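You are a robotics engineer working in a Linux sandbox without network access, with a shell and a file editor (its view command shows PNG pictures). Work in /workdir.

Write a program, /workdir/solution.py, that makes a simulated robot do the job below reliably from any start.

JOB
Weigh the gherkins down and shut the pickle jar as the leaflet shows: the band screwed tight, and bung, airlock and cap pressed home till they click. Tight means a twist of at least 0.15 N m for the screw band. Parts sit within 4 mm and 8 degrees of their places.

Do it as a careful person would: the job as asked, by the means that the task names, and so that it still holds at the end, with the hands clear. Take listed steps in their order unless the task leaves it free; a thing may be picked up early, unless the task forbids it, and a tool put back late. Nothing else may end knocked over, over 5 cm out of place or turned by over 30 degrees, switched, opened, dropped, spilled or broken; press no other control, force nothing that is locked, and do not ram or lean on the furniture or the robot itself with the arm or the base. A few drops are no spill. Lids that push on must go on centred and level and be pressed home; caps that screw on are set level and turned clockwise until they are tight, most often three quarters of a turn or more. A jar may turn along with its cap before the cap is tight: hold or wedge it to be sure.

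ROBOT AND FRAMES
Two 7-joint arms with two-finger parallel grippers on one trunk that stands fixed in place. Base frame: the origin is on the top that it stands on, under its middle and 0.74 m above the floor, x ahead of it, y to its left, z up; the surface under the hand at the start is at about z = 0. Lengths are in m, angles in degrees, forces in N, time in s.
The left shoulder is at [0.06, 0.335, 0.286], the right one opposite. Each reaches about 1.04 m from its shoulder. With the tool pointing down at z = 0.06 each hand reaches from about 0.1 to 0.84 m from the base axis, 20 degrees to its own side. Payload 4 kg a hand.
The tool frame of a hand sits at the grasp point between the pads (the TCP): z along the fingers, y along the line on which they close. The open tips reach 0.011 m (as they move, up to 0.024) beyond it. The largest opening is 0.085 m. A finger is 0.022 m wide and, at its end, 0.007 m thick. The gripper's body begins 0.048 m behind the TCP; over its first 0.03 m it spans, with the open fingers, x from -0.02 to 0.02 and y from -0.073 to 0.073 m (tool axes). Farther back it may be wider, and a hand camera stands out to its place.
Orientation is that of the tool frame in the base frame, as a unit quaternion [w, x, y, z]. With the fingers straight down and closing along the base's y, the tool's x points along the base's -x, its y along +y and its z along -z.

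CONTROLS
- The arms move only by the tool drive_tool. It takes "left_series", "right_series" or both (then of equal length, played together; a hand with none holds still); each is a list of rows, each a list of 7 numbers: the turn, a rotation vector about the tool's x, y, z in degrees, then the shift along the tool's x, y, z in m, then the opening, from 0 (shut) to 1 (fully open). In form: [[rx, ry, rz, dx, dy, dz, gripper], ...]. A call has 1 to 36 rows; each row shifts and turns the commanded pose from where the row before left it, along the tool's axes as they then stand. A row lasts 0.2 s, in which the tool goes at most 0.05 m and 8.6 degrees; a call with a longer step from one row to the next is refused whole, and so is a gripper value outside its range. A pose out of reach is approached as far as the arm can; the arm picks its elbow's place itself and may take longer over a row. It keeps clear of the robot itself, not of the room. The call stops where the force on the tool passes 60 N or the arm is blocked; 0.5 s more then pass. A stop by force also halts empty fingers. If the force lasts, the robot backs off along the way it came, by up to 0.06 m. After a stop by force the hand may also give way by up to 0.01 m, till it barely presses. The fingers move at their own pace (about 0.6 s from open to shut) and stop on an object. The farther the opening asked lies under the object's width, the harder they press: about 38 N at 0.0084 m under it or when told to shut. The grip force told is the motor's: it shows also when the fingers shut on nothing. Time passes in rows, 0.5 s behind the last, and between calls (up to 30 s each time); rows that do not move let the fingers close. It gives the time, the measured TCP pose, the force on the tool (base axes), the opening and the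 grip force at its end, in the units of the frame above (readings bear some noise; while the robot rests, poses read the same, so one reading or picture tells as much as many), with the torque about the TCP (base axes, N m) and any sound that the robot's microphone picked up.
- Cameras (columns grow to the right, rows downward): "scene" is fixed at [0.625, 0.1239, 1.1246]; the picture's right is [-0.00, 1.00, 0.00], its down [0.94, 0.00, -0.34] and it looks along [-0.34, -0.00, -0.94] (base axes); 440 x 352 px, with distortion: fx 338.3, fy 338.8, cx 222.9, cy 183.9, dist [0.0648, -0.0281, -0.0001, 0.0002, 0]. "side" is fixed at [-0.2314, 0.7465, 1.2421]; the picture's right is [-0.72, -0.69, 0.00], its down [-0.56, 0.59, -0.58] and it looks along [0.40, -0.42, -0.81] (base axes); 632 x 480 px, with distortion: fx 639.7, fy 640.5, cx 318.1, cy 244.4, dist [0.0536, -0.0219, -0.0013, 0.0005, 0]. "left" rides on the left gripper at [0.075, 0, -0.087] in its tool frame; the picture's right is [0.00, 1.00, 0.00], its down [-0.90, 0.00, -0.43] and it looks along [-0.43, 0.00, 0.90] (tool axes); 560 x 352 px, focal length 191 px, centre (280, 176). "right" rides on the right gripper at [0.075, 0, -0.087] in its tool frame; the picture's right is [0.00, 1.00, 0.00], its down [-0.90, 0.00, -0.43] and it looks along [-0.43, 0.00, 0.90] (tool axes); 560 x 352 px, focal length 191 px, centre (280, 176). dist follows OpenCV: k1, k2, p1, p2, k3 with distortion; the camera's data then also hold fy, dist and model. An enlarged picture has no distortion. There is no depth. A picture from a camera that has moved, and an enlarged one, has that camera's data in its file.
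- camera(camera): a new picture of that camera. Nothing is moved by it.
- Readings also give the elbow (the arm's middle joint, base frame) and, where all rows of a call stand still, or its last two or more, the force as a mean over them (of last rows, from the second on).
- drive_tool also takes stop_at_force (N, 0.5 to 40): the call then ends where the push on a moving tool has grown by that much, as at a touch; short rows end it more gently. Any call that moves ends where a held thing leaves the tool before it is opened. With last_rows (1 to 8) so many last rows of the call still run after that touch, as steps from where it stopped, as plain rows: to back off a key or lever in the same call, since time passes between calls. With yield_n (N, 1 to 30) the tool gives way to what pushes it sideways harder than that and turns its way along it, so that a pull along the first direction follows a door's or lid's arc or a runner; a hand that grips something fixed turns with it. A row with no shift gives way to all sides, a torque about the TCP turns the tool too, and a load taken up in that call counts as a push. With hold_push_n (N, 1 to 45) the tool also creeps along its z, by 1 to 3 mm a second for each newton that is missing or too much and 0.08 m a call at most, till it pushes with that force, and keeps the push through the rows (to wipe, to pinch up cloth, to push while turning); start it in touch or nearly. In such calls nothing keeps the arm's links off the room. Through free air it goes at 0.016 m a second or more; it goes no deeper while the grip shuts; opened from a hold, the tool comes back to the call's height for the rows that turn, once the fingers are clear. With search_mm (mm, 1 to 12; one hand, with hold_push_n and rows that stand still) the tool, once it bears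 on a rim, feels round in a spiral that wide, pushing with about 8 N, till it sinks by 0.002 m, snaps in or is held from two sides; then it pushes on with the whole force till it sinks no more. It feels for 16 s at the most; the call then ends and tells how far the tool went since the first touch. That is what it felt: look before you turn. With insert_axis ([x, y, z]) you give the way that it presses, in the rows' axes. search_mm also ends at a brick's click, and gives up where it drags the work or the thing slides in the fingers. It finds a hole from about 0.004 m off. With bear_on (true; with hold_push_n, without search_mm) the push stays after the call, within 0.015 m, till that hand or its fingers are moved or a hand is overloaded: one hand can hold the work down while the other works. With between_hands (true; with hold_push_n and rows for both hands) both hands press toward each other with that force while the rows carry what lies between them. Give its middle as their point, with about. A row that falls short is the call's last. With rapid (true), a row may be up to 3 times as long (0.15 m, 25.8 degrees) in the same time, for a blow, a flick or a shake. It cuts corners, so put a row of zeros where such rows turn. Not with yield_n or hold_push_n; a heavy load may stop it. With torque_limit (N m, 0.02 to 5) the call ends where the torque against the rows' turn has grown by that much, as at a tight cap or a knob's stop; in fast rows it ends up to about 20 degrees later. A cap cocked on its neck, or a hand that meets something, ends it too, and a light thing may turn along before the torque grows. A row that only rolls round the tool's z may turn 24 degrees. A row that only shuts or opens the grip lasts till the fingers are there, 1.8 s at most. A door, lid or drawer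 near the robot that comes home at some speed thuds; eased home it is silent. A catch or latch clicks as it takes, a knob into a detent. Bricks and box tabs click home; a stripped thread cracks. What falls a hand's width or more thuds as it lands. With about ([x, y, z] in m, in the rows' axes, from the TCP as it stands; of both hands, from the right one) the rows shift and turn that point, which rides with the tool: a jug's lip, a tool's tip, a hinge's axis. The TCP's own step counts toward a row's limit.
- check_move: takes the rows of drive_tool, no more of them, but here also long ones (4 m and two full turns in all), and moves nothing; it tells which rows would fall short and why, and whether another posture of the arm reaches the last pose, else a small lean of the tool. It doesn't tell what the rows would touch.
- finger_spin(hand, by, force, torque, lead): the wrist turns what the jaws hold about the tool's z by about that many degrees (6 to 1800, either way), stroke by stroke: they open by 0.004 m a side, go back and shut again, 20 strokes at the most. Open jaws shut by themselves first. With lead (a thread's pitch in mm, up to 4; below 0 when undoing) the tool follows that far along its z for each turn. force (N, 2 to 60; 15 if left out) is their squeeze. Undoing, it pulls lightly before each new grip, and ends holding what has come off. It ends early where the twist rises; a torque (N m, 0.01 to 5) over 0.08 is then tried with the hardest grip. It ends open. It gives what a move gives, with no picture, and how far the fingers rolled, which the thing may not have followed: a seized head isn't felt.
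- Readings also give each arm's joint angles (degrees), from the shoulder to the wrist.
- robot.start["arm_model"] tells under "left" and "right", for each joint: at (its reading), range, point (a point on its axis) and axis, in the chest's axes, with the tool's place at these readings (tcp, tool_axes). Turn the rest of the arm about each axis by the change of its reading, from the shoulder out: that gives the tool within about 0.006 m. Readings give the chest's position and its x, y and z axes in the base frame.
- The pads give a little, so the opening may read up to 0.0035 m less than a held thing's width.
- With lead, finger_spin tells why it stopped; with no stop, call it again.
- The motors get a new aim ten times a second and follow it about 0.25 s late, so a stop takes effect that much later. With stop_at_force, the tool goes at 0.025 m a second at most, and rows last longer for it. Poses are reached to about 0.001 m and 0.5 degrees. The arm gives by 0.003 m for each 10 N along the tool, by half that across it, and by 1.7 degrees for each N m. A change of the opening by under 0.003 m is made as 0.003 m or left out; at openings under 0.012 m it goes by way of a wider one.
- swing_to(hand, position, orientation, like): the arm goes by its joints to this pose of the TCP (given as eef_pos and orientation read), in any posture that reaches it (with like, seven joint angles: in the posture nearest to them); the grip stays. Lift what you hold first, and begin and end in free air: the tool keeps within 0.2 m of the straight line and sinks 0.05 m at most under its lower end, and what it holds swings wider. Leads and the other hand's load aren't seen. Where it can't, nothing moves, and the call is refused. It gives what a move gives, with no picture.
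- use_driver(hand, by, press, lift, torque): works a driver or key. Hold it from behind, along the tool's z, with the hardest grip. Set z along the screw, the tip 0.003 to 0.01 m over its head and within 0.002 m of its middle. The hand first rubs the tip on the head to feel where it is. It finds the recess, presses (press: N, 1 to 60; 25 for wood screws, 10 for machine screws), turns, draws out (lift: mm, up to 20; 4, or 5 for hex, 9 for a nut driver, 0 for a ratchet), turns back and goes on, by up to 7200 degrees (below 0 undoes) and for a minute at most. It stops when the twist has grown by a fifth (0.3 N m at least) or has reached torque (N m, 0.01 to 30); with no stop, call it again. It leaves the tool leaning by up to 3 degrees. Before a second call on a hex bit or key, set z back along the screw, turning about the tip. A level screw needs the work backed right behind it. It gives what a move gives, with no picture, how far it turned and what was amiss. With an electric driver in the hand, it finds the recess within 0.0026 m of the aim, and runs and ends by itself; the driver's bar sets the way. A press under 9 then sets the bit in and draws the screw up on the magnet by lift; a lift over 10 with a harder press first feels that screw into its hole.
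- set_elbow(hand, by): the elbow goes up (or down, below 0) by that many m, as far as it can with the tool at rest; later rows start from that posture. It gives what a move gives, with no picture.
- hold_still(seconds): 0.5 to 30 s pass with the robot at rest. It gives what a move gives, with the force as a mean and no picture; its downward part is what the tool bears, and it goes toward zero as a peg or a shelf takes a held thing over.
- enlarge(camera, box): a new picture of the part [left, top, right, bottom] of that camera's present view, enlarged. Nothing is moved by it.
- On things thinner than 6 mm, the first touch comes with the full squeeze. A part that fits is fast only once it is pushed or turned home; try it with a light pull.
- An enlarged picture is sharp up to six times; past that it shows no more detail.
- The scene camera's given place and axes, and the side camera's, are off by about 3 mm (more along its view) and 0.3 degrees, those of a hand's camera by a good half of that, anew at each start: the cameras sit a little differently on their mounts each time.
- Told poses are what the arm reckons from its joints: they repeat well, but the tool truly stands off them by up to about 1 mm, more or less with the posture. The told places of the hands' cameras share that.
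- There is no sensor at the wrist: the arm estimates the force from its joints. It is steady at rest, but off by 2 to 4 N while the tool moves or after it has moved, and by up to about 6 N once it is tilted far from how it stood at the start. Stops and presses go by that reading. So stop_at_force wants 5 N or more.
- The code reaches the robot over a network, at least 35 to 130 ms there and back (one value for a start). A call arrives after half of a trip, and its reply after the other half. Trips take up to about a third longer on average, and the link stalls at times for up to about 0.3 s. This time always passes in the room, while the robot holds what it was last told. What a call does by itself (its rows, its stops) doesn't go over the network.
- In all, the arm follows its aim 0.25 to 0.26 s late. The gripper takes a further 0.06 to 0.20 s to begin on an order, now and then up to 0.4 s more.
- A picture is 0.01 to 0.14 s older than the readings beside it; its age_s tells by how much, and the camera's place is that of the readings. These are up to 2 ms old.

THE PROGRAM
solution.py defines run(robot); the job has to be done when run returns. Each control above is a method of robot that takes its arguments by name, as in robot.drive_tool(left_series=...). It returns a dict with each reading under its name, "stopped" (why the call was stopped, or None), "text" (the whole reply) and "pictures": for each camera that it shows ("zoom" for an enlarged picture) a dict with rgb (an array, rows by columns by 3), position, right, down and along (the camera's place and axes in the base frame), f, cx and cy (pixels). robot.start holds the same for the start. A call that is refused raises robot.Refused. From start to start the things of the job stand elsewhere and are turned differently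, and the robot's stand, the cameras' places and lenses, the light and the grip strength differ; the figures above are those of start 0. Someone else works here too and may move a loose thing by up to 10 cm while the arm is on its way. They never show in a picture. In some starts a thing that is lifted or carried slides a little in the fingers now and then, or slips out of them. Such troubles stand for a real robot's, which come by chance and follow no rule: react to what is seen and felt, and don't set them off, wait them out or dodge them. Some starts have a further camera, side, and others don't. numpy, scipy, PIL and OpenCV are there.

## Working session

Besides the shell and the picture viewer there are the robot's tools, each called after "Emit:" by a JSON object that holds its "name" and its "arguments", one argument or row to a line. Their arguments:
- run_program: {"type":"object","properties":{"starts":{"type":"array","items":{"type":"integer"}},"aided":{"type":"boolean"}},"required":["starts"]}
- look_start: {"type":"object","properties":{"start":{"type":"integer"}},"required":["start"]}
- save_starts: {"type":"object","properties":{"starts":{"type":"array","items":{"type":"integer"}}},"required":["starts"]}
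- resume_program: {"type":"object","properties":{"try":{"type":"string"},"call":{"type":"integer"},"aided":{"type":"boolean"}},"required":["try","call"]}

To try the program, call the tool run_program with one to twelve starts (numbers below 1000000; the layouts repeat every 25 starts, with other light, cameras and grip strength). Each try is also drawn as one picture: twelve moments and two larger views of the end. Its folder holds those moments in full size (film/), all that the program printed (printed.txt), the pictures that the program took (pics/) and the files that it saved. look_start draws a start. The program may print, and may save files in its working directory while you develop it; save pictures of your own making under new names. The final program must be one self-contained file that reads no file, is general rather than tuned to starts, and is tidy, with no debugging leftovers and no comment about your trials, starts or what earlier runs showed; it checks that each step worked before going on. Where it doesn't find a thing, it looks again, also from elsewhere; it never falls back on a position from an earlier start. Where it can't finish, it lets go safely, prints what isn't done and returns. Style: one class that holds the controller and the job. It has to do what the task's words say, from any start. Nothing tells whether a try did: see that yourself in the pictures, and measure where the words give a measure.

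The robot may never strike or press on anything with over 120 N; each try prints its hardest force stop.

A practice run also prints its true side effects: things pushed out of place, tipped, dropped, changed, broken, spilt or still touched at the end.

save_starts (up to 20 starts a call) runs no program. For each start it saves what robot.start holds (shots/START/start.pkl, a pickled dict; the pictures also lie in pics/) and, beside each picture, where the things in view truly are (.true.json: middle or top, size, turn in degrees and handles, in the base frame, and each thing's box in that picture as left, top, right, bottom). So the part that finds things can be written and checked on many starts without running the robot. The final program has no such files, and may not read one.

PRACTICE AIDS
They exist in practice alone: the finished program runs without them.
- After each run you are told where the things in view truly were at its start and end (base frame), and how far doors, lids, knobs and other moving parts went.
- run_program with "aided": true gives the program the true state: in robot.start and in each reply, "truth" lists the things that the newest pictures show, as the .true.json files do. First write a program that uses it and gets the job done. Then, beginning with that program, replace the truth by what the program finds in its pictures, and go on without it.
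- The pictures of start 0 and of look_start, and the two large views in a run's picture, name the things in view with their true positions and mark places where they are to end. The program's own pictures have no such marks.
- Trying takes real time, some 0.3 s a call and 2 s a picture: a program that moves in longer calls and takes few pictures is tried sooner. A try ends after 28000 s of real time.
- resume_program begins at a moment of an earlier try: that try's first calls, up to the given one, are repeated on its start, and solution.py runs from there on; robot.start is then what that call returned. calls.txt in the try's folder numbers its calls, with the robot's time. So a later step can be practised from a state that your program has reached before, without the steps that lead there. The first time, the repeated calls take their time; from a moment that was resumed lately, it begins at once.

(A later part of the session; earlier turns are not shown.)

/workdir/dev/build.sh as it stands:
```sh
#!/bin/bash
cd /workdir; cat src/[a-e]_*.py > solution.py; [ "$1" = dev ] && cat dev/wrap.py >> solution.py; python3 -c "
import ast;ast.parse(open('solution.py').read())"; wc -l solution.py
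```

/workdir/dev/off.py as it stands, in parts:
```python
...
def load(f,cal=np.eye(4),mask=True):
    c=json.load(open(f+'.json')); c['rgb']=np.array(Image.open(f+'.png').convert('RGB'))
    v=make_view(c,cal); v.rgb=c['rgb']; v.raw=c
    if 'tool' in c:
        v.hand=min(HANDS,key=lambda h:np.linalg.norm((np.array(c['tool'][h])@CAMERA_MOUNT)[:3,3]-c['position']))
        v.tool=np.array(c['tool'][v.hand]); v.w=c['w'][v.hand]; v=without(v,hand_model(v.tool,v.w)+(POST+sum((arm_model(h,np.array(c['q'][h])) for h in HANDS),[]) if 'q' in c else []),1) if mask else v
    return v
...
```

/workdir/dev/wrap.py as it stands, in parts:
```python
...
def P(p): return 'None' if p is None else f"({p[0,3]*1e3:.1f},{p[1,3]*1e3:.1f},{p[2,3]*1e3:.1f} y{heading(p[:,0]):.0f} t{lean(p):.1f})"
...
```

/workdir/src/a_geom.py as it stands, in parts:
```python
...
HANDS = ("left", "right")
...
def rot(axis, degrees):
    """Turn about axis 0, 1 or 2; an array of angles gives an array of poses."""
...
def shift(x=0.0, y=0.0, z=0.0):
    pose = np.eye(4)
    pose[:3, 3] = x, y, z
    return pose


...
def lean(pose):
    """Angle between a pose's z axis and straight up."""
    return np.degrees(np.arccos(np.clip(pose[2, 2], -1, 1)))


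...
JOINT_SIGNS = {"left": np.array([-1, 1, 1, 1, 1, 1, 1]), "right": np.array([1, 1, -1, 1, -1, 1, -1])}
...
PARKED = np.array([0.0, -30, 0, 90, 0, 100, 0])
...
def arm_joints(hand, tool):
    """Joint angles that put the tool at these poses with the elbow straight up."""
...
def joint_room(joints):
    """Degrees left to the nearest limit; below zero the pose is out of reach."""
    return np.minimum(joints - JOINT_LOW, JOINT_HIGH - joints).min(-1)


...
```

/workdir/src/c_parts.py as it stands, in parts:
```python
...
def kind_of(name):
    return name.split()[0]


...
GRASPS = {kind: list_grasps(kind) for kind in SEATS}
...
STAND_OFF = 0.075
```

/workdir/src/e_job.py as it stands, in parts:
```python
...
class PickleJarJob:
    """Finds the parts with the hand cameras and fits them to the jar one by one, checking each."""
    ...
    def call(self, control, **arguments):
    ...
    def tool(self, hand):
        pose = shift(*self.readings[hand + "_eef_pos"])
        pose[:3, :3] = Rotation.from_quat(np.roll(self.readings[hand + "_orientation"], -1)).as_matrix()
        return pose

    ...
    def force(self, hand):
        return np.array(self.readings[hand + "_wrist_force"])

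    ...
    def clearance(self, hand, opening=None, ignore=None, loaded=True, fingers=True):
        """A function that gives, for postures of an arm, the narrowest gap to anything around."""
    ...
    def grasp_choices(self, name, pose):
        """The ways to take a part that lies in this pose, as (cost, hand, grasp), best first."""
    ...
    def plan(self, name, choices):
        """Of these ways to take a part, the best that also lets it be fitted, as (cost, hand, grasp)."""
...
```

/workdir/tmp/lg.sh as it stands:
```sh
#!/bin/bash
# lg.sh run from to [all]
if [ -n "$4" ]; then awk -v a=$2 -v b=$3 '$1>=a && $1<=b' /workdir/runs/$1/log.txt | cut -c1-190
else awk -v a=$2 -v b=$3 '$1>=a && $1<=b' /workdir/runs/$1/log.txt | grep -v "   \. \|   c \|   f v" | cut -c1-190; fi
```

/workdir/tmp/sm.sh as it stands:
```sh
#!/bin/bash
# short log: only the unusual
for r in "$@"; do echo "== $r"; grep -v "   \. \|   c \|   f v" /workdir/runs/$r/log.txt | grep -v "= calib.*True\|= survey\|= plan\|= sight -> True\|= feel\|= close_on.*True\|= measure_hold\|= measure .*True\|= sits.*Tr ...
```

Emit:
{"name": "run_program", "arguments": {
  "starts": [0,3,4,5,7,8,9,10],
  "aided": true
}}

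```text
start 0: the program ran to its end; ended at 864 s after 548 calls; force stops 0; side effects: none; picture: runs/036_start0/film.png
truly, at the start (base frame, m): pressing grid middle [0.203, 0.29, 0.018], turned 108.0 degrees; marble weight middle [0.522, 0.323, 0.016], turned -157.0 degrees; marble weight middle [0.287, 0.504, 0.016], turned 6.0 degrees; rubber seal middle [0.162, -0.144, 0.002], turned 178.0 degrees; jar lid middle [0.479, -0.124, 0.013], turned 178.0 degrees; airlock float middle [0.194, 0.18, 0.022], turned 2.0 degrees; screw band middle [0.359, -0.322, 0.023], turned -98.0 degrees; rubber bung middle [0.485, 0.158, 0.011], turned -22.0 degrees; airlock cup middle [0.392, 0.485, 0.018], turned -101.0 degrees; airlock cap middle [0.184, 0.085, 0.012], turned -88.0 degrees; pickle jar middle [0.34, 0.1, 0.088], turned -90.0 degrees; seal holder middle [0.285, -0.07, 0.006], turned -45.0 degrees; leaflet middle [0.68, -0.001, 0.133], turned -94.0 degrees; airlock holder middle [0.43, 0.27, 0.01], turned -90.0 degrees
truly, at the end (base frame, m): pressing grid middle [0.34, 0.103, 0.144], turned 105.0 degrees; marble weight middle [0.34, 0.073, 0.146], turned -92.0 degrees; marble weight middle [0.342, 0.13, 0.146], turned 88.0 degrees; rubber seal middle [0.339, 0.101, 0.174], turned 174.0 degrees; jar lid middle [0.34, 0.1, 0.18], turned -156.0 degrees; airlock float middle [0.341, 0.1, 0.235], turned 48.0 degrees; screw band middle [0.34, 0.101, 0.181], turned 46.0 degrees; rubber bung middle [0.34, 0.1, 0.192], turned -70.0 degrees; airlock cup middle [0.34, 0.1, 0.217], turned -162.0 degrees; airlock cap middle [0.341, 0.1, 0.251], turned -42.0 degrees
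The gherkins are weighed down and the jar is shut.

start 3: the program ran to its end; ended at 829 s after 535 calls; force stops 0; side effects: none; picture: runs/036_start3/film.png
truly, at the start (base frame, m): pressing grid middle [0.279, -0.133, 0.018], turned 32.0 degrees; marble weight middle [0.508, 0.204, 0.016], turned 80.0 degrees; marble weight middle [0.237, 0.264, 0.016], turned -57.0 degrees; rubber seal middle [0.828, 0.007, 0.002], turned 34.0 degrees; jar lid middle [0.688, 0.178, 0.013], turned 3.0 degrees; airlock float middle [0.215, -0.022, 0.022], turned 169.0 degrees; screw band middle [0.875, 0.228, 0.023], turned -61.0 degrees; rubber bung middle [0.123, 0.015, 0.011], turned -56.0 degrees; airlock cup middle [0.491, -0.137, 0.018], turned -32.0 degrees; airlock cap middle [0.128, -0.115, 0.012], turned -64.0 degrees; leaflet middle [0.541, 0.392, 0.133], turned -4.0 degrees; pickle jar middle [0.5, 0.04, 0.088], turned 0.0 degrees; airlock holder middle [0.33, 0.13, 0.01], turned 0.0 degrees; seal holder middle [0.67, -0.015, 0.006], turned 45.0 degrees
truly, at the end (base frame, m): pressing grid middle [0.498, 0.04, 0.144], turned 32.0 degrees; marble weight middle [0.47, 0.041, 0.146], turned 179.0 degrees; marble weight middle [0.527, 0.042, 0.146], turned 2.0 degrees; rubber seal middle [0.5, 0.04, 0.174], turned 63.0 degrees; jar lid middle [0.499, 0.04, 0.18], turned -13.0 degrees; airlock float middle [0.499, 0.039, 0.235], turned -158.0 degrees; screw band middle [0.5, 0.04, 0.181], turned -130.0 degrees; rubber bung middle [0.499, 0.04, 0.191], turned -110.0 degrees; airlock cup middle [0.499, 0.04, 0.217], turned -136.0 degrees; airlock cap middle [0.499, 0.04, 0.251], turned -19.0 degrees
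The gherkins are weighed down and the jar is shut.

start 4: the program ran to its end; ended at 749 s after 480 calls; force stops 0; side effects: none; picture: runs/036_start4/film.png
truly, at the start (base frame, m): pressing grid middle [0.311, -0.166, 0.018], turned -132.0 degrees; marble weight middle [0.175, 0.267, 0.016], turned 136.0 degrees; marble weight middle [0.357, -0.035, 0.016], turned -24.0 degrees; rubber seal middle [0.684, -0.014, 0.014], turned 160.0 degrees; jar lid middle [0.66, 0.162, 0.013], turned 4.0 degrees; airlock float middle [0.281, -0.006, 0.022], turned 168.0 degrees; screw band middle [0.944, 0.049, 0.023], turned -66.0 degrees; rubber bung middle [0.36, 0.313, 0.011], turned 106.0 degrees; airlock cup middle [0.031, 0.109, 0.018], turned -155.0 degrees; airlock cap middle [0.172, 0.079, 0.012], turned 60.0 degrees; pickle jar middle [0.5, 0.04, 0.088], turned 0.0 degrees; airlock holder middle [0.33, 0.13, 0.01], turned 0.0 degrees; leaflet middle [0.612, 0.389, 0.133], turned 1.0 degrees; seal holder middle [0.67, -0.015, 0.006], turned 45.0 degrees
truly, at the end (base frame, m): pressing grid middle [0.503, 0.041, 0.144], turned -120.0 degrees; marble weight middle [0.474, 0.042, 0.146], turned 179.0 degrees; marble weight middle [0.531, 0.04, 0.146], turned -1.0 degrees; rubber seal middle [0.5, 0.04, 0.174], turned -157.0 degrees; jar lid middle [0.5, 0.041, 0.18], turned -14.0 degrees; airlock float middle [0.281, -0.006, 0.022], turned 168.0 degrees; screw band middle [0.501, 0.041, 0.181], turned -132.0 degrees; rubber bung middle [0.5, 0.041, 0.191], turned 73.0 degrees; airlock cup middle [0.5, 0.041, 0.217], turned 160.0 degrees; airlock cap middle [0.172, 0.079, 0.012], turned 60.0 degrees
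Stopped: the cup cannot be reached
Not done: cup, float, cap

start 5: the program ran to its end; ended at 793 s after 556 calls; force stops 0; side effects: none; picture: runs/036_start5/film.png
truly, at the start (base frame, m): pressing grid middle [0.223, 0.13, 0.018], turned 48.0 degrees; marble weight middle [0.494, 0.386, 0.016], turned -6.0 degrees; marble weight middle [0.338, 0.403, 0.016], turned -173.0 degrees; rubber seal middle [0.24, -0.406, 0.002], turned -155.0 degrees; jar lid middle [0.405, -0.195, 0.013], turned -90.0 degrees; airlock float middle [0.187, -0.078, 0.022], turned -69.0 degrees; screw band middle [0.443, -0.365, 0.023], turned -95.0 degrees; rubber bung middle [0.144, 0.314, 0.011], turned -76.0 degrees; airlock cup middle [0.496, 0.263, 0.018], turned -53.0 degrees; airlock cap middle [0.301, 0.303, 0.012], turned -51.0 degrees; pickle jar middle [0.29, -0.05, 0.088], turned -90.0 degrees; airlock holder middle [0.38, 0.12, 0.01], turned -90.0 degrees; leaflet middle [0.614, -0.024, 0.133], turned -95.0 degrees; seal holder middle [0.235, -0.22, 0.006], turned -45.0 degrees
truly, at the end (base frame, m): pressing grid middle [0.292, -0.041, 0.144], turned 8.0 degrees; marble weight middle [0.289, -0.07, 0.146], turned -98.0 degrees; marble weight middle [0.298, -0.014, 0.146], turned 80.0 degrees; rubber seal middle [0.292, -0.042, 0.174], turned -126.0 degrees; jar lid middle [0.291, -0.042, 0.18], turned -72.0 degrees; airlock float middle [0.187, -0.078, 0.022], turned -69.0 degrees; screw band middle [0.291, -0.043, 0.181], turned -155.0 degrees; rubber bung middle [0.291, -0.042, 0.191], turned -62.0 degrees; airlock cup middle [0.513, 0.152, 0.018], turned -152.0 degrees; airlock cap middle [0.301, 0.303, 0.012], turned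 -51.0 degrees
Stopped: the cup was not found
Not done: cup, float, cap

start 7: the program ran to its end; ended at 870 s after 586 calls; force stops 0; side effects: none; picture: runs/036_start7/film.png
truly, at the start (base frame, m): pressing grid middle [0.151, 0.161, 0.018], turned -142.0 degrees; marble weight middle [0.351, 0.368, 0.016], turned 173.0 degrees; marble weight middle [0.598, 0.342, 0.016], turned 130.0 degrees; rubber seal middle [0.298, -0.217, 0.002], turned 56.0 degrees; jar lid middle [0.495, -0.013, 0.013], turned -96.0 degrees; airlock float middle [0.164, 0.338, 0.022], turned 15.0 degrees; screw band middle [0.503, -0.323, 0.023], turned -78.0 degrees; rubber bung middle [0.461, 0.09, 0.011], turned 73.0 degrees; airlock cup middle [0.493, 0.159, 0.018], turned -72.0 degrees; airlock cap middle [0.436, 0.399, 0.012], turned -45.0 degrees; pickle jar middle [0.34, 0.1, 0.088], turned -90.0 degrees; airlock holder middle [0.43, 0.27, 0.01], turned -90.0 degrees; seal holder middle [0.285, -0.07, 0.006], turned -45.0 degrees
truly, at the end (base frame, m): pressing grid middle [0.342, 0.118, 0.144], turned -173.0 degrees; marble weight middle [0.333, 0.09, 0.146], turned -108.0 degrees; marble weight middle [0.349, 0.145, 0.146], turned 73.0 degrees; rubber seal middle [0.341, 0.117, 0.174], turned 27.0 degrees; jar lid middle [0.341, 0.117, 0.18], turned -111.0 degrees; airlock float middle [0.34, 0.118, 0.235], turned 35.0 degrees; screw band middle [0.341, 0.116, 0.181], turned 36.0 degrees; rubber bung middle [0.341, 0.117, 0.191], turned 76.0 degrees; airlock cup middle [0.34, 0.117, 0.217], turned -100.0 degrees; airlock cap middle [0.34, 0.117, 0.251], turned -90.0 degrees
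The gherkins are weighed down and the jar is shut.

start 8: the program ran to its end; ended at 686 s after 432 calls; force stops 0; side effects: none; picture: runs/036_start8/film.png
truly, at the start (base frame, m): pressing grid middle [0.32, 0.167, 0.018], turned 115.0 degrees; marble weight middle [0.4, 0.45, 0.016], turned -8.0 degrees; marble weight middle [0.339, 0.326, 0.016], turned -121.0 degrees; rubber seal middle [0.181, -0.189, 0.009], turned -18.0 degrees; jar lid middle [0.489, -0.088, 0.013], turned -175.0 degrees; airlock float middle [0.156, 0.083, 0.022], turned -39.0 degrees; screw band middle [0.428, -0.397, 0.023], turned 145.0 degrees; rubber bung middle [0.222, -0.02, 0.011], turned 136.0 degrees; airlock cup middle [0.216, 0.059, 0.018], turned 141.0 degrees; airlock cap middle [0.455, 0.297, 0.012], turned -96.0 degrees; airlock holder middle [0.43, 0.17, 0.01], turned -90.0 degrees; pickle jar middle [0.34, 0.0, 0.088], turned -90.0 degrees; leaflet middle [0.674, -0.032, 0.133], turned -88.0 degrees; seal holder middle [0.263, -0.182, 0.006], turned -53.0 degrees
truly, at the end (base frame, m): pressing grid middle [0.34, -0.001, 0.144], turned 84.0 degrees; marble weight middle [0.342, 0.028, 0.146], turned 89.0 degrees; marble weight middle [0.338, -0.027, 0.146], turned -90.0 degrees; rubber seal middle [0.339, 0.001, 0.174], turned 29.0 degrees; jar lid middle [0.338, 0.001, 0.18], turned -164.0 degrees; airlock float middle [0.156, 0.083, 0.022], turned -39.0 degrees; screw band middle [0.339, 0.001, 0.181], turned 169.0 degrees; rubber bung middle [0.338, 0.001, 0.191], turned 26.0 degrees; airlock cup middle [0.216, 0.059, 0.018], turned 141.0 degrees; airlock cap middle [0.455, 0.297, 0.012], turned -96.0 degrees
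Stopped: the cup cannot be reached
Not done: cup, float, cap

start 9: the program ran to its end; ended at 608 s after 411 calls; force stops 0; side effects: none; picture: runs/036_start9/film.png
truly, at the start (base frame, m): pressing grid middle [0.296, -0.185, 0.018], turned -120.0 degrees; marble weight middle [0.144, 0.087, 0.016], turned -8.0 degrees; marble weight middle [0.289, 0.206, 0.016], turned 110.0 degrees; rubber seal middle [0.729, -0.158, 0.002], turned 126.0 degrees; jar lid middle [0.661, 0.166, 0.013], turned 2.0 degrees; airlock float middle [0.063, 0.107, 0.022], turned 85.0 degrees; screw band middle [0.841, 0.243, 0.023], turned -72.0 degrees; rubber bung middle [0.426, 0.195, 0.011], turned -65.0 degrees; airlock cup middle [0.16, 0.309, 0.018], turned -93.0 degrees; airlock cap middle [0.081, -0.08, 0.012], turned -116.0 degrees; pickle jar middle [0.5, 0.04, 0.088], turned 0.0 degrees; airlock holder middle [0.33, 0.13, 0.01], turned 0.0 degrees; leaflet middle [0.494, 0.381, 0.133], turned 2.0 degrees
truly, at the end (base frame, m): pressing grid middle [0.501, 0.045, 0.144], turned -109.0 degrees; marble weight middle [0.532, 0.043, 0.146], turned -5.0 degrees; marble weight middle [0.473, 0.047, 0.146], turned 175.0 degrees; rubber seal middle [0.503, 0.044, 0.174], turned 168.0 degrees; jar lid middle [0.503, 0.043, 0.18], turned -16.0 degrees; airlock float middle [0.063, 0.107, 0.022], turned 85.0 degrees; screw band middle [0.502, 0.044, 0.181], turned -133.0 degrees; rubber bung middle [0.503, 0.043, 0.191], turned -112.0 degrees; airlock cup middle [0.16, 0.309, 0.018], turned -93.0 degrees; airlock cap middle [0.081, -0.08, 0.012], turned -116.0 degrees
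Stopped: the cup cannot be reached
Not done: cup, float, cap

start 10: the program ran to its end; ended at 970 s after 702 calls; force stops 0; side effects: none; picture: runs/036_start10/film.png
truly, at the start (base frame, m): pressing grid middle [0.065, 0.107, 0.018], turned -88.0 degrees; marble weight middle [0.448, 0.194, 0.016], turned 5.0 degrees; marble weight middle [0.419, 0.385, 0.016], turned 99.0 degrees; rubber seal middle [0.053, -0.183, 0.002], turned -173.0 degrees; jar lid middle [0.468, -0.178, 0.013], turned -92.0 degrees; airlock float middle [0.532, 0.205, 0.022], turned 47.0 degrees; screw band middle [0.456, -0.369, 0.023], turned -1.0 degrees; rubber bung middle [0.149, 0.324, 0.011], turned 69.0 degrees; airlock cup middle [0.447, -0.059, 0.018], turned -150.0 degrees; airlock cap middle [0.473, 0.033, 0.012], turned -152.0 degrees; airlock holder middle [0.38, 0.12, 0.01], turned -90.0 degrees; pickle jar middle [0.29, -0.05, 0.088], turned -90.0 degrees; leaflet middle [0.654, -0.149, 0.133], turned -87.0 degrees; seal holder middle [0.235, -0.22, 0.006], turned -45.0 degrees
truly, at the end (base frame, m): pressing grid middle [0.287, -0.047, 0.144], turned -138.0 degrees; marble weight middle [0.292, -0.018, 0.146], turned 84.0 degrees; marble weight middle [0.289, -0.075, 0.146], turned -96.0 degrees; rubber seal middle [0.29, -0.047, 0.174], turned -148.0 degrees; jar lid middle [0.29, -0.047, 0.18], turned -68.0 degrees; airlock float middle [0.29, -0.046, 0.235], turned 0.0 degrees; screw band middle [0.29, -0.047, 0.181], turned 30.0 degrees; rubber bung middle [0.29, -0.047, 0.191], turned 107.0 degrees; airlock cup middle [0.29, -0.047, 0.217], turned 124.0 degrees; airlock cap middle [0.29, -0.047, 0.251], turned 177.0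 degrees
The gherkins are weighed down and the jar is shut.
```

```bash
cd /workdir; tmp/sm.sh 036_start{0,3,4,5,7,8,9,10}
```

```text
== 036_start0
44:grid 79:weight1 110:weight2 144:seal 178:lid 209:band (119.8,False) (220,False) (35.57,True) 350:bung 422:cup 
 432    = close_on left -> False 
472:float 505:cap 
 548  END ['grid', 'weight 1', 'weight 2', 'seal', 'lid', 'band', 'bung', 'cup', 'float', 'cap'] t 863.5 cpu 61.623189923000005
== 036_start3
44:grid 75:weight1 109:weight2 140:seal 174:lid 207:band (120.1,False) (230.1,False) (20.98,True) 348:bung 417:cup 459:float 492:cap 
 535  END ['grid', 'weight 1', 'weight 2', 'seal', 'lid', 'band', 'bung', 'cup', 'float', 'cap'] t 829.4 cpu 56.834366111
== 036_start4
44:grid 77:weight1 111:weight2 145:seal 178:lid 213:band 
 225    = close_on left -> False 
 241   = pick band -> False 
 241   { put_aside
 249   = put_aside -> None 
(120.1,False) (230,False) (20.97,True) 389:bung 433:cup 
 474   = sits cup -> False 
 480  END ['grid', 'weight 1', 'weight 2', 'seal', 'lid', 'band', 'bung'] t 748.9 cpu 96.857708107
== 036_start5
26:grid 56:weight1 85:weight2 117:seal 154:lid 187:band (119.5,False) (219.9,False) (41.19,True) 330:bung 386:cup 
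 475   = lower cup -> False 
 475   { put_aside
 484   = put_aside -> None 
 496   { recover cup
 496    { search cup .
 555  END ['grid', 'weight 1', 'weight 2', 'seal', 'lid', 'band', 'bung'] t 792.9 cpu 48.885410418
== 036_start7
44:grid 78:weight1 112:weight2 
 122   { recover weight 2
 122    { search weight 2 .
 127    = search weight 2 -> None (376.0,361.2,0.0 y178 t0.0)
 127   = recover weight 2 -> False 
 136   { recover weight 2
 136    { search weight 2 .
 141    = search weight 2 -> None (376.0,365.2,0.0 y178 t0.0)
 141   = recover weight 2 -> False 
 152    = close_on left -> False 
 156    = measure left weight 2 -> False (377.8,366.7,-0.0 y176 t0.1)T(322,438,16 f0 y175 t0) T(341,128,146 f130 y89 t0)
 156    { search weight 2 .
 161    = search weight 2 -> None (346.0,433.2,0.0 y178 t0.0)
193:seal 226:lid 259:band (119.8,False) (219.1,False) (45.96,True) 406:bung 463:cup 505:float 540:cap 
 584  END ['grid', 'weight 1', 'weight 2', 'seal', 'lid', 'band', 'bung', 'cup', 'float', 'cap'] t 869.7 cpu 68.26951417800001
== 036_start8
44:grid 78:weight1 109:weight2 
 120    = close_on left -> False 
157:seal 
 167   { recover seal
 168    { search seal .
 175    = search seal -> None (162.0,-192.0,0.0 y0 t0.0)
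 175   = recover seal -> False 
208:lid 242:band (120.2,False) (170.1,False) (80.89,True) 383:bung 423:cup 
 431  END ['grid', 'weight 1', 'weight 2', 'seal', 'lid', 'band', 'bung'] t 685.9 cpu 58.974784074000006
== 036_start9
44:grid 77:weight1 111:weight2 143:seal 177:lid 211:band (120,False) (229.3,False) (26.06,True) 353:bung 410:cup 
 411  END ['grid', 'weight 1', 'weight 2', 'seal', 'lid', 'band', 'bung'] t 608.2 cpu 53.473060247
== 036_start10
26:grid 58:weight1 
  69    = close_on right -> False 
  73    = measure right weight 1 -> False (421.9,192.4,0.2 y4 t0.0)T(479,281,16 f0 y2 t0) T(419,385,16 f0 y99 t0)
  73    { search weight 1 .
  79    = search weight 1 -> None (452.0,284.0,0.0 y0 t0.0)
112:weight2 145:seal 179:lid 211:band (119.9,False) (220.8,False) (36.14,True) 353:bung 
 446   = lower bung -> False 
 446   { put_aside
 455   = put_aside -> None 
529:cup 
 542    NO ROUTE 0.012 right [33.6 52.3  0.1 74.7  1.5 72.5  3.8] [ 98.5  52.8   0.   86.  -45.9  94.2 148.7] [26.1 15.5]
 542    NO ROUTE 0.012 right [33.6 52.3  0.1 74.7  1.5 72.5  3.8] [ 96.1  60.7   0.   83.9 -47.7  89.2 151.9] [26.1 19.1]
 542    NO ROUTE 0.012 right [33.6 52.3  0.1 74.7  1.5 72.5  3.8] [ 95.6  59.5   0.   84.1 -48.1  89.6 151. ] [26.1 16.6]
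 542    NO ROUTE 0.012 right [33.6 52.3  0.1 74.7  1.5 72.5  3.8] [ 97.8  59.8   0.   86.  -46.4  89.1 153.4] [26.1 16.1]
623:float 658:cap 
 702  END ['grid', 'weight 1', 'weight 2', 'seal', 'lid', 'band', 'bung', 'cup', 'float', 'cap'] t 969.6 cpu 64.749226586
```

```bash
cd /workdir; tmp/lg.sh 036_start4 433 480 | cut -c1-150; tmp/lg.sh 036_start5 386 500 | grep -v "= sight\|= plan"| cut -c1-150; grep "   c cup" runs/036_start5/log.txt | cut -c1-120;  tmp/lg.sh 036_start8 423 432 | cut -c1-150
```

```text
 433    = sight -> True (500.5,40.6,0.0 y-0 t0.0)T(501,41,88 f0 y-2 t0)
 433   = inspect left bung -> (500.0,41.2,179.3 y-30 t0.2) T(500,41,191 f180 y73 t0)
 433   = sits bung -> True 
 433  = fit_part bung -> None 
 433  { fit_part cup
 433   { pick cup
 433    = plan cup -> None 
 438    = measure right cup -> True (2.1,98.0,15.1 y24 t84.3)T(31,109,18 f-5 y-155 t84)
 438    = plan cup -> (12.49,right,6) 
 442     = feel right -> 0.0008575 
 443    = close_on right -> True 
 446    = measure_hold -> None cup(3.3,99.9,44.0 y19 t84.0)T(32,110,49 f25 y-126 t85)
 446   = pick cup -> True 
 446   { lower cup
 450    = sight -> True (500.4,42.2,0.0 y-0 t0.0)T(501,41,88 f0 y-2 t0)
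 454    = measure_hold -> None cup(493.1,46.0,227.0 y-30 t7.0)T(495,44,258 f226 y157 t3)
 458    = feel right -> 0.006196 (499.6,42.7,188.0 y-30 t0.4)
 458   = lower cup -> True 
 461   { press right cup
 467    = feel right -> 0.004431 
 468      >> drive_tool ['heard: snap']
 470   = press right cup -> True 
 474    = sight -> True (500.1,41.0,0.0 y-0 t0.0)T(501,41,88 f0 y-2 t0)
 474   = inspect right cup -> (500.6,42.0,185.6 y-30 t1.3) T(500,41,217 f186 y160 t0)
 474   = sits cup -> False 
 474   { pick cup
 474    = plan cup -> (9.945,right,6) 
 479    = measure right cup -> True (498.1,43.6,186.0 y151 t1.1)T(500,41,217 f186 y160 t0)
 480  END ['grid', 'weight 1', 'weight 2', 'seal', 'lid', 'band', 'bung'] t 748.9 cpu 96.857708107
 386   = inspect right bung -> (291.5,-43.2,179.7 y60 t0.2) T(291,-42,191 f180 y-62 t0)
 386   = sits bung -> True 
 386  = fit_part bung -> None 
 386  { fit_part cup
 386   { pick cup
 391    = measure left cup -> True (487.3,233.5,15.1 y74 t84.3)T(496,263,18 f-8 y-53 t84)
 395     = feel left -> 0.0007132 
 396    = close_on left -> True 
 399    = measure_hold -> None cup(488.0,235.0,42.3 y75 t83.1)T(496,264,48 f21 y-48 t84)
 399   = pick cup -> True 
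 399   { lower cup
 406    = measure_hold -> None cup(286.2,-44.3,227.0 y30 t0.9)T(286,-44,258 f226 y-139 t1)
 413    = feel left -> 0.01868 (290.2,-42.5,200.7 y30 t0.5)
 416    = measure_hold -> None cup(287.8,-42.8,227.1 y30 t0.8)T(288,-43,258 f226 y-139 t1)
 422    = measure_hold -> None cup(289.1,-42.2,227.7 y30 t0.3)T(289,-42,259 f227 y-139 t1)
 427    = feel left -> 0.01871 (290.0,-42.7,200.8 y30 t0.4)
 430    = measure_hold -> None cup(287.5,-43.0,227.4 y30 t0.1)T(287,-43,258 f227 y-138 t1)
 436    = measure_hold -> None cup(289.2,-42.4,227.4 y30 t0.3)T(289,-42,258 f227 y-139 t1)
 443    = feel left -> 0.01846 (290.5,-42.7,200.5 y30 t0.2)
 446    = measure_hold -> None cup(288.5,-43.1,227.4 y30 t0.5)T(288,-43,258 f227 y-139 t1)
 452    = measure_hold -> None cup(286.3,-42.4,225.0 y30 t3.3)T(288,-41,256 f223 y-137 t4)
 456    = feel left -> 0.02004 (289.3,-41.6,202.1 y30 t0.5)
 459    = measure_hold -> None cup(287.0,-41.1,227.8 y30 t0.2)T(287,-41,258 f227 y-136 t1)
 465    = measure_hold -> None cup(287.5,-43.7,227.3 y30 t0.2)T(287,-43,258 f226 y-136 t1)
 472    = feel left -> 0.01969 (289.6,-42.9,201.7 y30 t0.5)
 475    = measure_hold -> None cup(287.0,-43.7,226.8 y30 t0.3)T(287,-44,258 f226 y-137 t1)
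 475   = lower cup -> False 
 475   { put_aside
 479    = measure_hold -> None cup(440.4,119.5,64.8 y29 t84.2)T(466,134,69 f43 y-67 t88)
 481    = feel left -> 0.002563 (441.5,118.9,15.6 y31 t84.1)
 484   = put_aside -> None 
 484   { pick cup
 488    = measure left cup -> True (441.4,117.7,15.0 y31 t84.4)T(467,134,18 f-10 y-77 t85)
 492     = feel left -> 0.0007264 
 493    = close_on left -> True 
 496    = measure_hold -> None cup(442.4,117.4,44.6 y32 t86.1)T(468,133,49 f22 y-70 t87)
 496   = pick cup -> True 
 496   { lower cup
 496   { recover cup
 496    { search cup .
  26      c cup [(0.27, [487.0, 235.0]), (0.14, [32.0, 270.0])]
 488        c cup [(0.34, [440.0, 116.0]), (0.09, [522.0, 110.0])]
 501        c cup [(0.11, [529.0, 129.0]), (0.1, [505.0, 115.0])]
 518        c cup [(0.15, [32.0, 270.0])]
 536        c cup [(0.15, [32.0, 270.0])]
 554        c cup [(0.17, [30.0, 274.0]), (0.15, [-56.0, 293.0])]
 423    = sight -> True (339.7,2.2,0.0 y0 t0.0)T(339,1,88 f0 y-91 t0)
 423   = inspect right bung -> (338.9,2.3,179.7 y-90 t0.1) T(338,1,191 f180 y26 t0)
 423   = sits bung -> True 
 423  = fit_part bung -> None 
 423  { fit_part cup
 423   { pick cup
 423    = plan cup -> (21.05,right,14) 
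 429    = measure right cup -> True (228.3,88.6,15.1 y-112 t84.1)T(216,59,18 f-11 y141 t84)
 431  END ['grid', 'weight 1', 'weight 2', 'seal', 'lid', 'band', 'bung'] t 685.9 cpu 58.974784074000006
```

```bash
cd /workdir; tmp/lg.sh 036_start5 400 430 a | cut -c1-140;  tmp/lg.sh 036_start5 496 501 a | cut -c1-140; tmp/lg.sh 036_start4 471 474 a | cut -c1-140
```

```text
 400       . swing l (403.8,7.8,332.8 y-150 t126.5) F [ 0.2 -0.4 -0.9] w33.6  [-74  26   0  91  52  84  60]
 401       . swing l (243.2,7.9,272.4 y-150 t126.2) F [-1.2 -1.6 -1.2] w33.2  [-94  29   1 100  42  89  41]
 403        f v403 (3, 3, 0.5, 0, 0, 3) su 0.73 [-1.   0.7 -0.   0.   0.  -0. ]
 403        f v403 (1.2, 1.2, 0, 0, 0, 0) su 0.49 [-1.7 -0.1  0.   0.   0.   0. ]
 403    = sight -> True (291.0,-42.2,0.0 y-0 t0.0)T(291,-43,88 f0 y-100 t0)
 404       . swing l (277.1,-49.6,264.7 y-150 t126.2) F [-0.8 -0.9 -0.8] w33.2  [-91  36   2  89  44  89  46]
 406        f v406 (1, 0.4, 0.4, 0.4, 0.6, 0.7) su 0.47 [-0.3 -0.2 -0.3  0.1  0.2 -0.2]
 406        f v406 (5, 0.4, 5, 0.6, 8, 1) su 0.79 [ 1.5 -0.2 -1.9  0.1  0.8 -0.1]
 406    = measure_hold -> None cup(286.2,-44.3,227.0 y30 t0.9)T(286,-44,258 f226 y-139 t1)
 407       . drive l (279.1,-48.2,252.8 y-150 t125.2) F [-1.2 -1.1 -0.3] w33.2  Mz0.14
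 408       . drive l (279.1,-48.1,245.2 y-151 t125.7) F [ 0.5  0.4 -0.3] w33.2  Mz0.11
 409       . drive l (278.3,-48.3,245.5 y-150 t125.2) F [ 0.5  0.9 -0.9] w33.2  Mz-0.07
 410       . drive l (278.3,-48.3,245.5 y-151 t125.7) F [ 0.8  0.7 -1.4] w33.2  Mz0.05
 411       . drive l (279.1,-48.2,245.2 y-150 t125.3) F [ 0.3  0.2 -2.2] w33.2  Mz0.05
 412        . drive l (280.0,-47.8,238.4 y-150 t125.2) F [ 2.8 -2.4 -2.2] w33.2 STOP Mz0.36
 413        . drive l (279.8,-47.9,238.5 y-150 t125.1) F [ 2.1 -2.1 -1.4] w33.2 STOP Mz0.36
 413    = feel left -> 0.01868 (290.2,-42.5,200.7 y30 t0.5)
 414       . drive l (278.0,-48.6,265.4 y-151 t125.4) F [-1.3 -0.2 -1.8] w33.2  Mz-0.03
 416        f v416 (1, 0.4, 0.4, 0.4, 0.6, 0.7) su 0.82 [ 0.3 -0.   0.3 -0.  -0.1  0.1]
 416        f v416 (5, 0.4, 5, 0.6, 8, 1) su 0.82 [ 0.1 -0.   0.6 -0.   0.1  0. ]
 416    = measure_hold -> None cup(287.8,-42.8,227.1 y30 t0.8)T(288,-43,258 f226 y-139 t1)
 417       . swing l (241.5,7.7,272.2 y-151 t125.4) F [-0.4 -0.4 -1.5] w33.2  [-95  30   1 100  42  89  40]
 419        f v419 (3, 3, 0.5, 0, 0, 3) su 0.75 [-0.1 -0.  -0.2  0.   0.  -0. ]
 419        f v419 (1.2, 1.2, 0, 0, 0, 0) su 0.41 [-0.2  0.3  0.   0.   0.   0. ]
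 419    = sight -> True (290.9,-42.2,0.0 y-0 t0.0)T(291,-43,88 f0 y-100 t0)
 420       . swing l (279.5,-48.0,265.7 y-150 t125.5) F [-0.7  0.3 -0.9] w33.2  [-91  36   2  89  44  89  46]
 422        f v422 (1, 0.4, 0.4, 0.4, 0.6, 0.7) su 0.84 [ 0.   0.  -0.1 -0.   0.   0. ]
 422        f v422 (5, 0.4, 5, 0.6, 8, 1) su 0.84 [ 0.1  0.1 -0.1 -0.  -0.   0.1]
 422    = measure_hold -> None cup(289.1,-42.2,227.7 y30 t0.3)T(289,-42,259 f227 y-139 t1)
 423       . drive l (278.0,-48.3,252.6 y-150 t125.5) F [ 0.  -0.6  0. ] w33.2  Mz0.26
 424       . drive l (278.9,-48.1,245.6 y-150 t125.9) F [-0.4 -0.2 -1.1] w33.2  Mz-0.03
 425       . drive l (278.8,-48.3,245.4 y-151 t125.4) F [-0.4  0.  -0.9] w33.2  Mz0.07
 426        . drive l (280.0,-48.5,239.0 y-151 t125.3) F [ 0.6  0.3 -1. ] w33.2 STOP Mz0.05
 427        . drive l (279.7,-48.3,238.9 y-150 t125.1) F [ 0.7  1.3 -0.4] w33.2 STOP Mz0.02
 427    = feel left -> 0.01871 (290.0,-42.7,200.8 y30 t0.4)
 428       . drive l (277.5,-48.7,265.7 y-150 t125.7) F [ 0.4  0.4 -1.6] w33.2  Mz0.05
 430        f v430 (1, 0.4, 0.4, 0.4, 0.6, 0.7) su 0.86 [-0.1 -0.1 -0.1  0.   0.1 -0. ]
 430        f v430 (5, 0.4, 5, 0.6, 8, 1) su 0.86 [-0.1 -0.1 -0.1  0.  -0.  -0.1]
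 430    = measure_hold -> None cup(287.5,-43.0,227.4 y30 t0.1)T(287,-43,258 f227 y-138 t1)
 496        f v496 (1, 0.4, 0.4, 0.4, 0.6, 0.7) su 0.81 [-1.  -0.2 -0.   0.1  0.2 -0.3]
 496        f v496 (5, 0.4, 5, 0.6, 8, 1) su 0.89 [-1.3 -0.2  0.6  0.1  1.7 -0.4]
 496    = measure_hold -> None cup(442.4,117.4,44.6 y32 t86.1)T(468,133,49 f22 y-70 t87)
 496   = pick cup -> True 
 496   { lower cup
 496   { recover cup
 496    { search cup .
 497        . drive l (422.2,105.7,130.8 y-160 t170.3) F [-1.5 -2.9 -1.4] w85.3  Mz0.09
 498        . swing l (383.8,110.9,248.1 y-60 t179.9) F [ 0.  -1.8 -0.2] w85.3  [-37  15   4 101  -1  65  27]
 501        c cup [(0.11, [529.0, 129.0]), (0.1, [505.0, 115.0])]
 471       . drive r (496.5,43.2,290.4 y45 t179.5) F [0.2 0.7 0.1] w85.2  Mz0.05
 472       . swing r (464.8,8.0,257.2 y45 t179.6) F [ 0.5 -0.4  0.7] w85.2  [39 32  1 72  0 76 -5]
 474        f v474 (1, 1, 0.5, 0, 0, 1) su 0.91 [-0.4 -1.2  0.2  0.   0.  -0. ]
 474        f v474 (1.2, 1.2, 0, 0, 0, 0) su 0.00 [0. 0. 0. 0. 0. 0.]
 474    = sight -> True (500.1,41.0,0.0 y-0 t0.0)T(501,41,88 f0 y-2 t0)
 474       f v474 (2, 2, 2, 2, 2, 0) su 0.82 [ 0.4 -1.1 -0.4  0.6 -1.1  0. ]
 474   = inspect right cup -> (500.6,42.0,185.6 y-30 t1.3) T(500,41,217 f186 y160 t0)
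 474   = sits cup -> False 
 474   { pick cup
 474    = plan cup -> (9.945,right,6) 
```

```bash
cd /workdir; cat > tmp/cu.py <<'E'
exec(open('/workdir/dev/off.py').read()); exec(open('/workdir/src/e_job.py').read())
import pickle
def job(state,**q):
    j=PickleJarJob(SimpleNamespace(start={})); vars(j).update(pickle.load(open(state,'rb')))
    for h in HANDS: j.readings[h+'_joint angles']=np.array(q.get(h,PARKED))*JOINT_SIGNS[h]
    return j
def why(j,name,pose):
    g=GRASPS[kind_of(name)]; tools=pose@g.tool
    tools=np.stack([tools,tools@shift(z=-0.025),tools@shift(z=-STAND_OFF),shift(z=0.03)@tools],1)
    for h in HANDS:
        q=arm_joints(h,tools); room=joint_room(q).min(1)
        gap=j.clearance(h,opening=g.width[0]+.014,ignore=name)(q.reshape(-1,7)).reshape(len(q),-1).min(1)
        print(h,[(round(180-lean(t[0])),round(r),round(x*1e3)) for t,r,x in list(zip(tools,room,gap))[::2]])
if __name__=='__main__':
  for st,pose in (('runs/036_start8/state423.pkl',shift(.2283,.0886,.0151)@rot(2,-112)@rot(1,84.1)),('runs/036_start9/state410.pkl',None)):
    j=job(st); print({k:np.round(v[:2,3],3).tolist() for k,v in j.loose.items()}); pose=j.loose['cup'] if pose is None else pose
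    print(pose[:3,3],pose[:3,2]); why(j,'cup',pose); c=j.grasp_choices('cup',pose); print(c[:3],j.plan('cup',c))
E
python3 tmp/cu.py; cat > tmp/x.py <<'E'
def run(robot):
    j=restore(robot); j.opening['left']=0
    def T(tag):
        r=robot.camera(camera='left'); print(tag,P(j.tool('left')),j.force('left'),[(t['name'][-4:],t['centre'],t['tilt']) for t in r['truth'] if t['name'] in('airlock cup','rubber bung')])
    T('a')
    down=(j.tool('left')[:3,:3].T@[0,0,-1]).tolist()
    r=j.call('drive_tool',left_series=[[0,0,0,0,0,0,0]]*8,hold_push_n=10,search_mm=4,insert_axis=down); print(r['text'][:500]); T('b')
E
dev/exp.sh runs/036_start5/state386.pkl tmp/x.py
```

```text
{'leaflet': [0.674, -0.032], 'cap': [0.454, 0.298], 'rack': [0.428, 0.17], 'cross': [0.264, -0.182], 'float': [0.154, 0.086], 'cup': [0.227, 0.087]}
[0.23 0.09 0.02] [-0.37 -0.92  0.1 ]
left [(44, 2, 3), (39, 3, 2), (34, 5, 1), (29, 6, -1), (24, 8, -2), (19, 11, -4), (14, 15, -5), (9, 17, -6), (4, 11, -7), (1, 5, -6)]
right [(44, -39, 3), (39, -39, 2), (34, -39, 1), (29, -39, -1), (24, -39, -2), (19, -38, -4), (14, -8, -5), (9, 2, -6), (4, 11, -7), (1, 19, -6)]
[(np.float64(16.41115575644408), 'left', np.int64(2)), (np.float64(17.22925681495061), 'left', np.int64(0)), (np.float64(17.456308901200018), 'left', np.int64(3))] (np.float64(18.62247527112118), 'left', np.int64(2))
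{'leaflet': [0.492, 0.382], 'cap': [0.08, -0.078], 'rack': [0.33, 0.132], 'cross': [0.67, -0.014], 'float': [0.06, 0.108], 'cup': [0.157, 0.28]}
[0.16 0.28 0.02] [0.17 0.98 0.1 ]
left [(44, -10, -163), (39, -9, -143), (34, -11, -121), (29, -14, -98), (24, -17, -73), (19, -21, -45), (14, -24, -14), (9, -27, -16), (4, -31, -17), (1, -38, -17)]
right [(44, -22, -20), (39, -20, -20), (34, -20, -20), (29, -20, -22), (24, -20, -23), (19, -20, -23), (14, -20, -24), (9, -13, -24), (4, -11, -23), (1, -11, -23)]
[] None
```

Emit:
{"name": "resume_program", "arguments": {
  "try": "036_start5",
  "call": 413,
  "aided": true
}}

```text
start 5: the program ran to its end; ended at 608 s after 3 calls; force stops 0; side effects: pj airlock is still touched; picture: runs/037_start5/film.png
truly, at the start (base frame, m): pressing grid middle [0.223, 0.13, 0.018], turned 48.0 degrees; marble weight middle [0.494, 0.386, 0.016], turned -6.0 degrees; marble weight middle [0.338, 0.403, 0.016], turned -173.0 degrees; rubber seal middle [0.24, -0.406, 0.002], turned -155.0 degrees; jar lid middle [0.405, -0.195, 0.013], turned -90.0 degrees; airlock float middle [0.187, -0.078, 0.022], turned -69.0 degrees; screw band middle [0.443, -0.365, 0.023], turned -95.0 degrees; rubber bung middle [0.144, 0.314, 0.011], turned -76.0 degrees; airlock cup middle [0.496, 0.263, 0.018], turned -53.0 degrees; airlock cap middle [0.301, 0.303, 0.012], turned -51.0 degrees; pickle jar middle [0.29, -0.05, 0.088], turned -90.0 degrees; airlock holder middle [0.38, 0.12, 0.01], turned -90.0 degrees; leaflet middle [0.614, -0.024, 0.133], turned -95.0 degrees; seal holder middle [0.235, -0.22, 0.006], turned -45.0 degrees
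truly, at the end (base frame, m): pressing grid middle [0.292, -0.041, 0.144], turned 8.0 degrees; marble weight middle [0.289, -0.07, 0.146], turned -98.0 degrees; marble weight middle [0.298, -0.014, 0.146], turned 80.0 degrees; rubber seal middle [0.292, -0.042, 0.174], turned -126.0 degrees; jar lid middle [0.291, -0.042, 0.18], turned -72.0 degrees; airlock float middle [0.187, -0.078, 0.022], turned -69.0 degrees; screw band middle [0.291, -0.043, 0.181], turned -155.0 degrees; rubber bung middle [0.291, -0.042, 0.191], turned -62.0 degrees; airlock cup middle [0.29, -0.042, 0.218], turned -139.0 degrees; airlock cap middle [0.301, 0.303, 0.012], turned -51.0 degrees; pickle jar middle [0.291, -0.043, 0.088], turned -100.0 degrees; seal holder middle [0.235, -0.22, 0.006], turned -45.0 degrees; airlock holder middle [0.38, 0.12, 0.01], turned -90.0 degrees; leaflet middle [0.614, -0.024, 0.133], turned -95.0 degrees
a (280.1,-48.0,238.5 y-150 t125.1) [ 2.1 -2.1 -1.4] [('bung', [0.291, -0.042, 0.191], 0), (' cup', [0.29, -0.042, 0.231], 0)]
t: 607.7
left_eef_pos: [0.2806, -0.048, 0.2251]
left_orientation: [0.447, -0.229, 0.856, 0.12]
left_wrist_force: [1.0, -1.6, 1.4]
left_mean force: [1.79, -1.44, 4.26]
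left_wrist_torque: [0.09, 0.09, 0.29]
left_opening: 0.0332
left_gripper_force: 34.0
left_joint angles: [90.8, 39.7, 1.6, 91.5, 44.9, 85.4, 41.4]
left_elbow: [0.062, 0.0611, 0.6092]
right_eef_pos: [0.2274, -0.335, 0.5164]
right_orientation: [0.014, 0.981, 0.087, 0.173]
right_wrist_force: [0.4, -1.1, 0.3]
right_mean force: [0.36, -1.
b (280.6,-48.0,225.1 y-150 t124.8) [ 1.  -1.6  1.4] [('bung', [0.291, -0.042, 0.191], 0), (' cup', [0.29, -0.042, 0.218], 0)]
```

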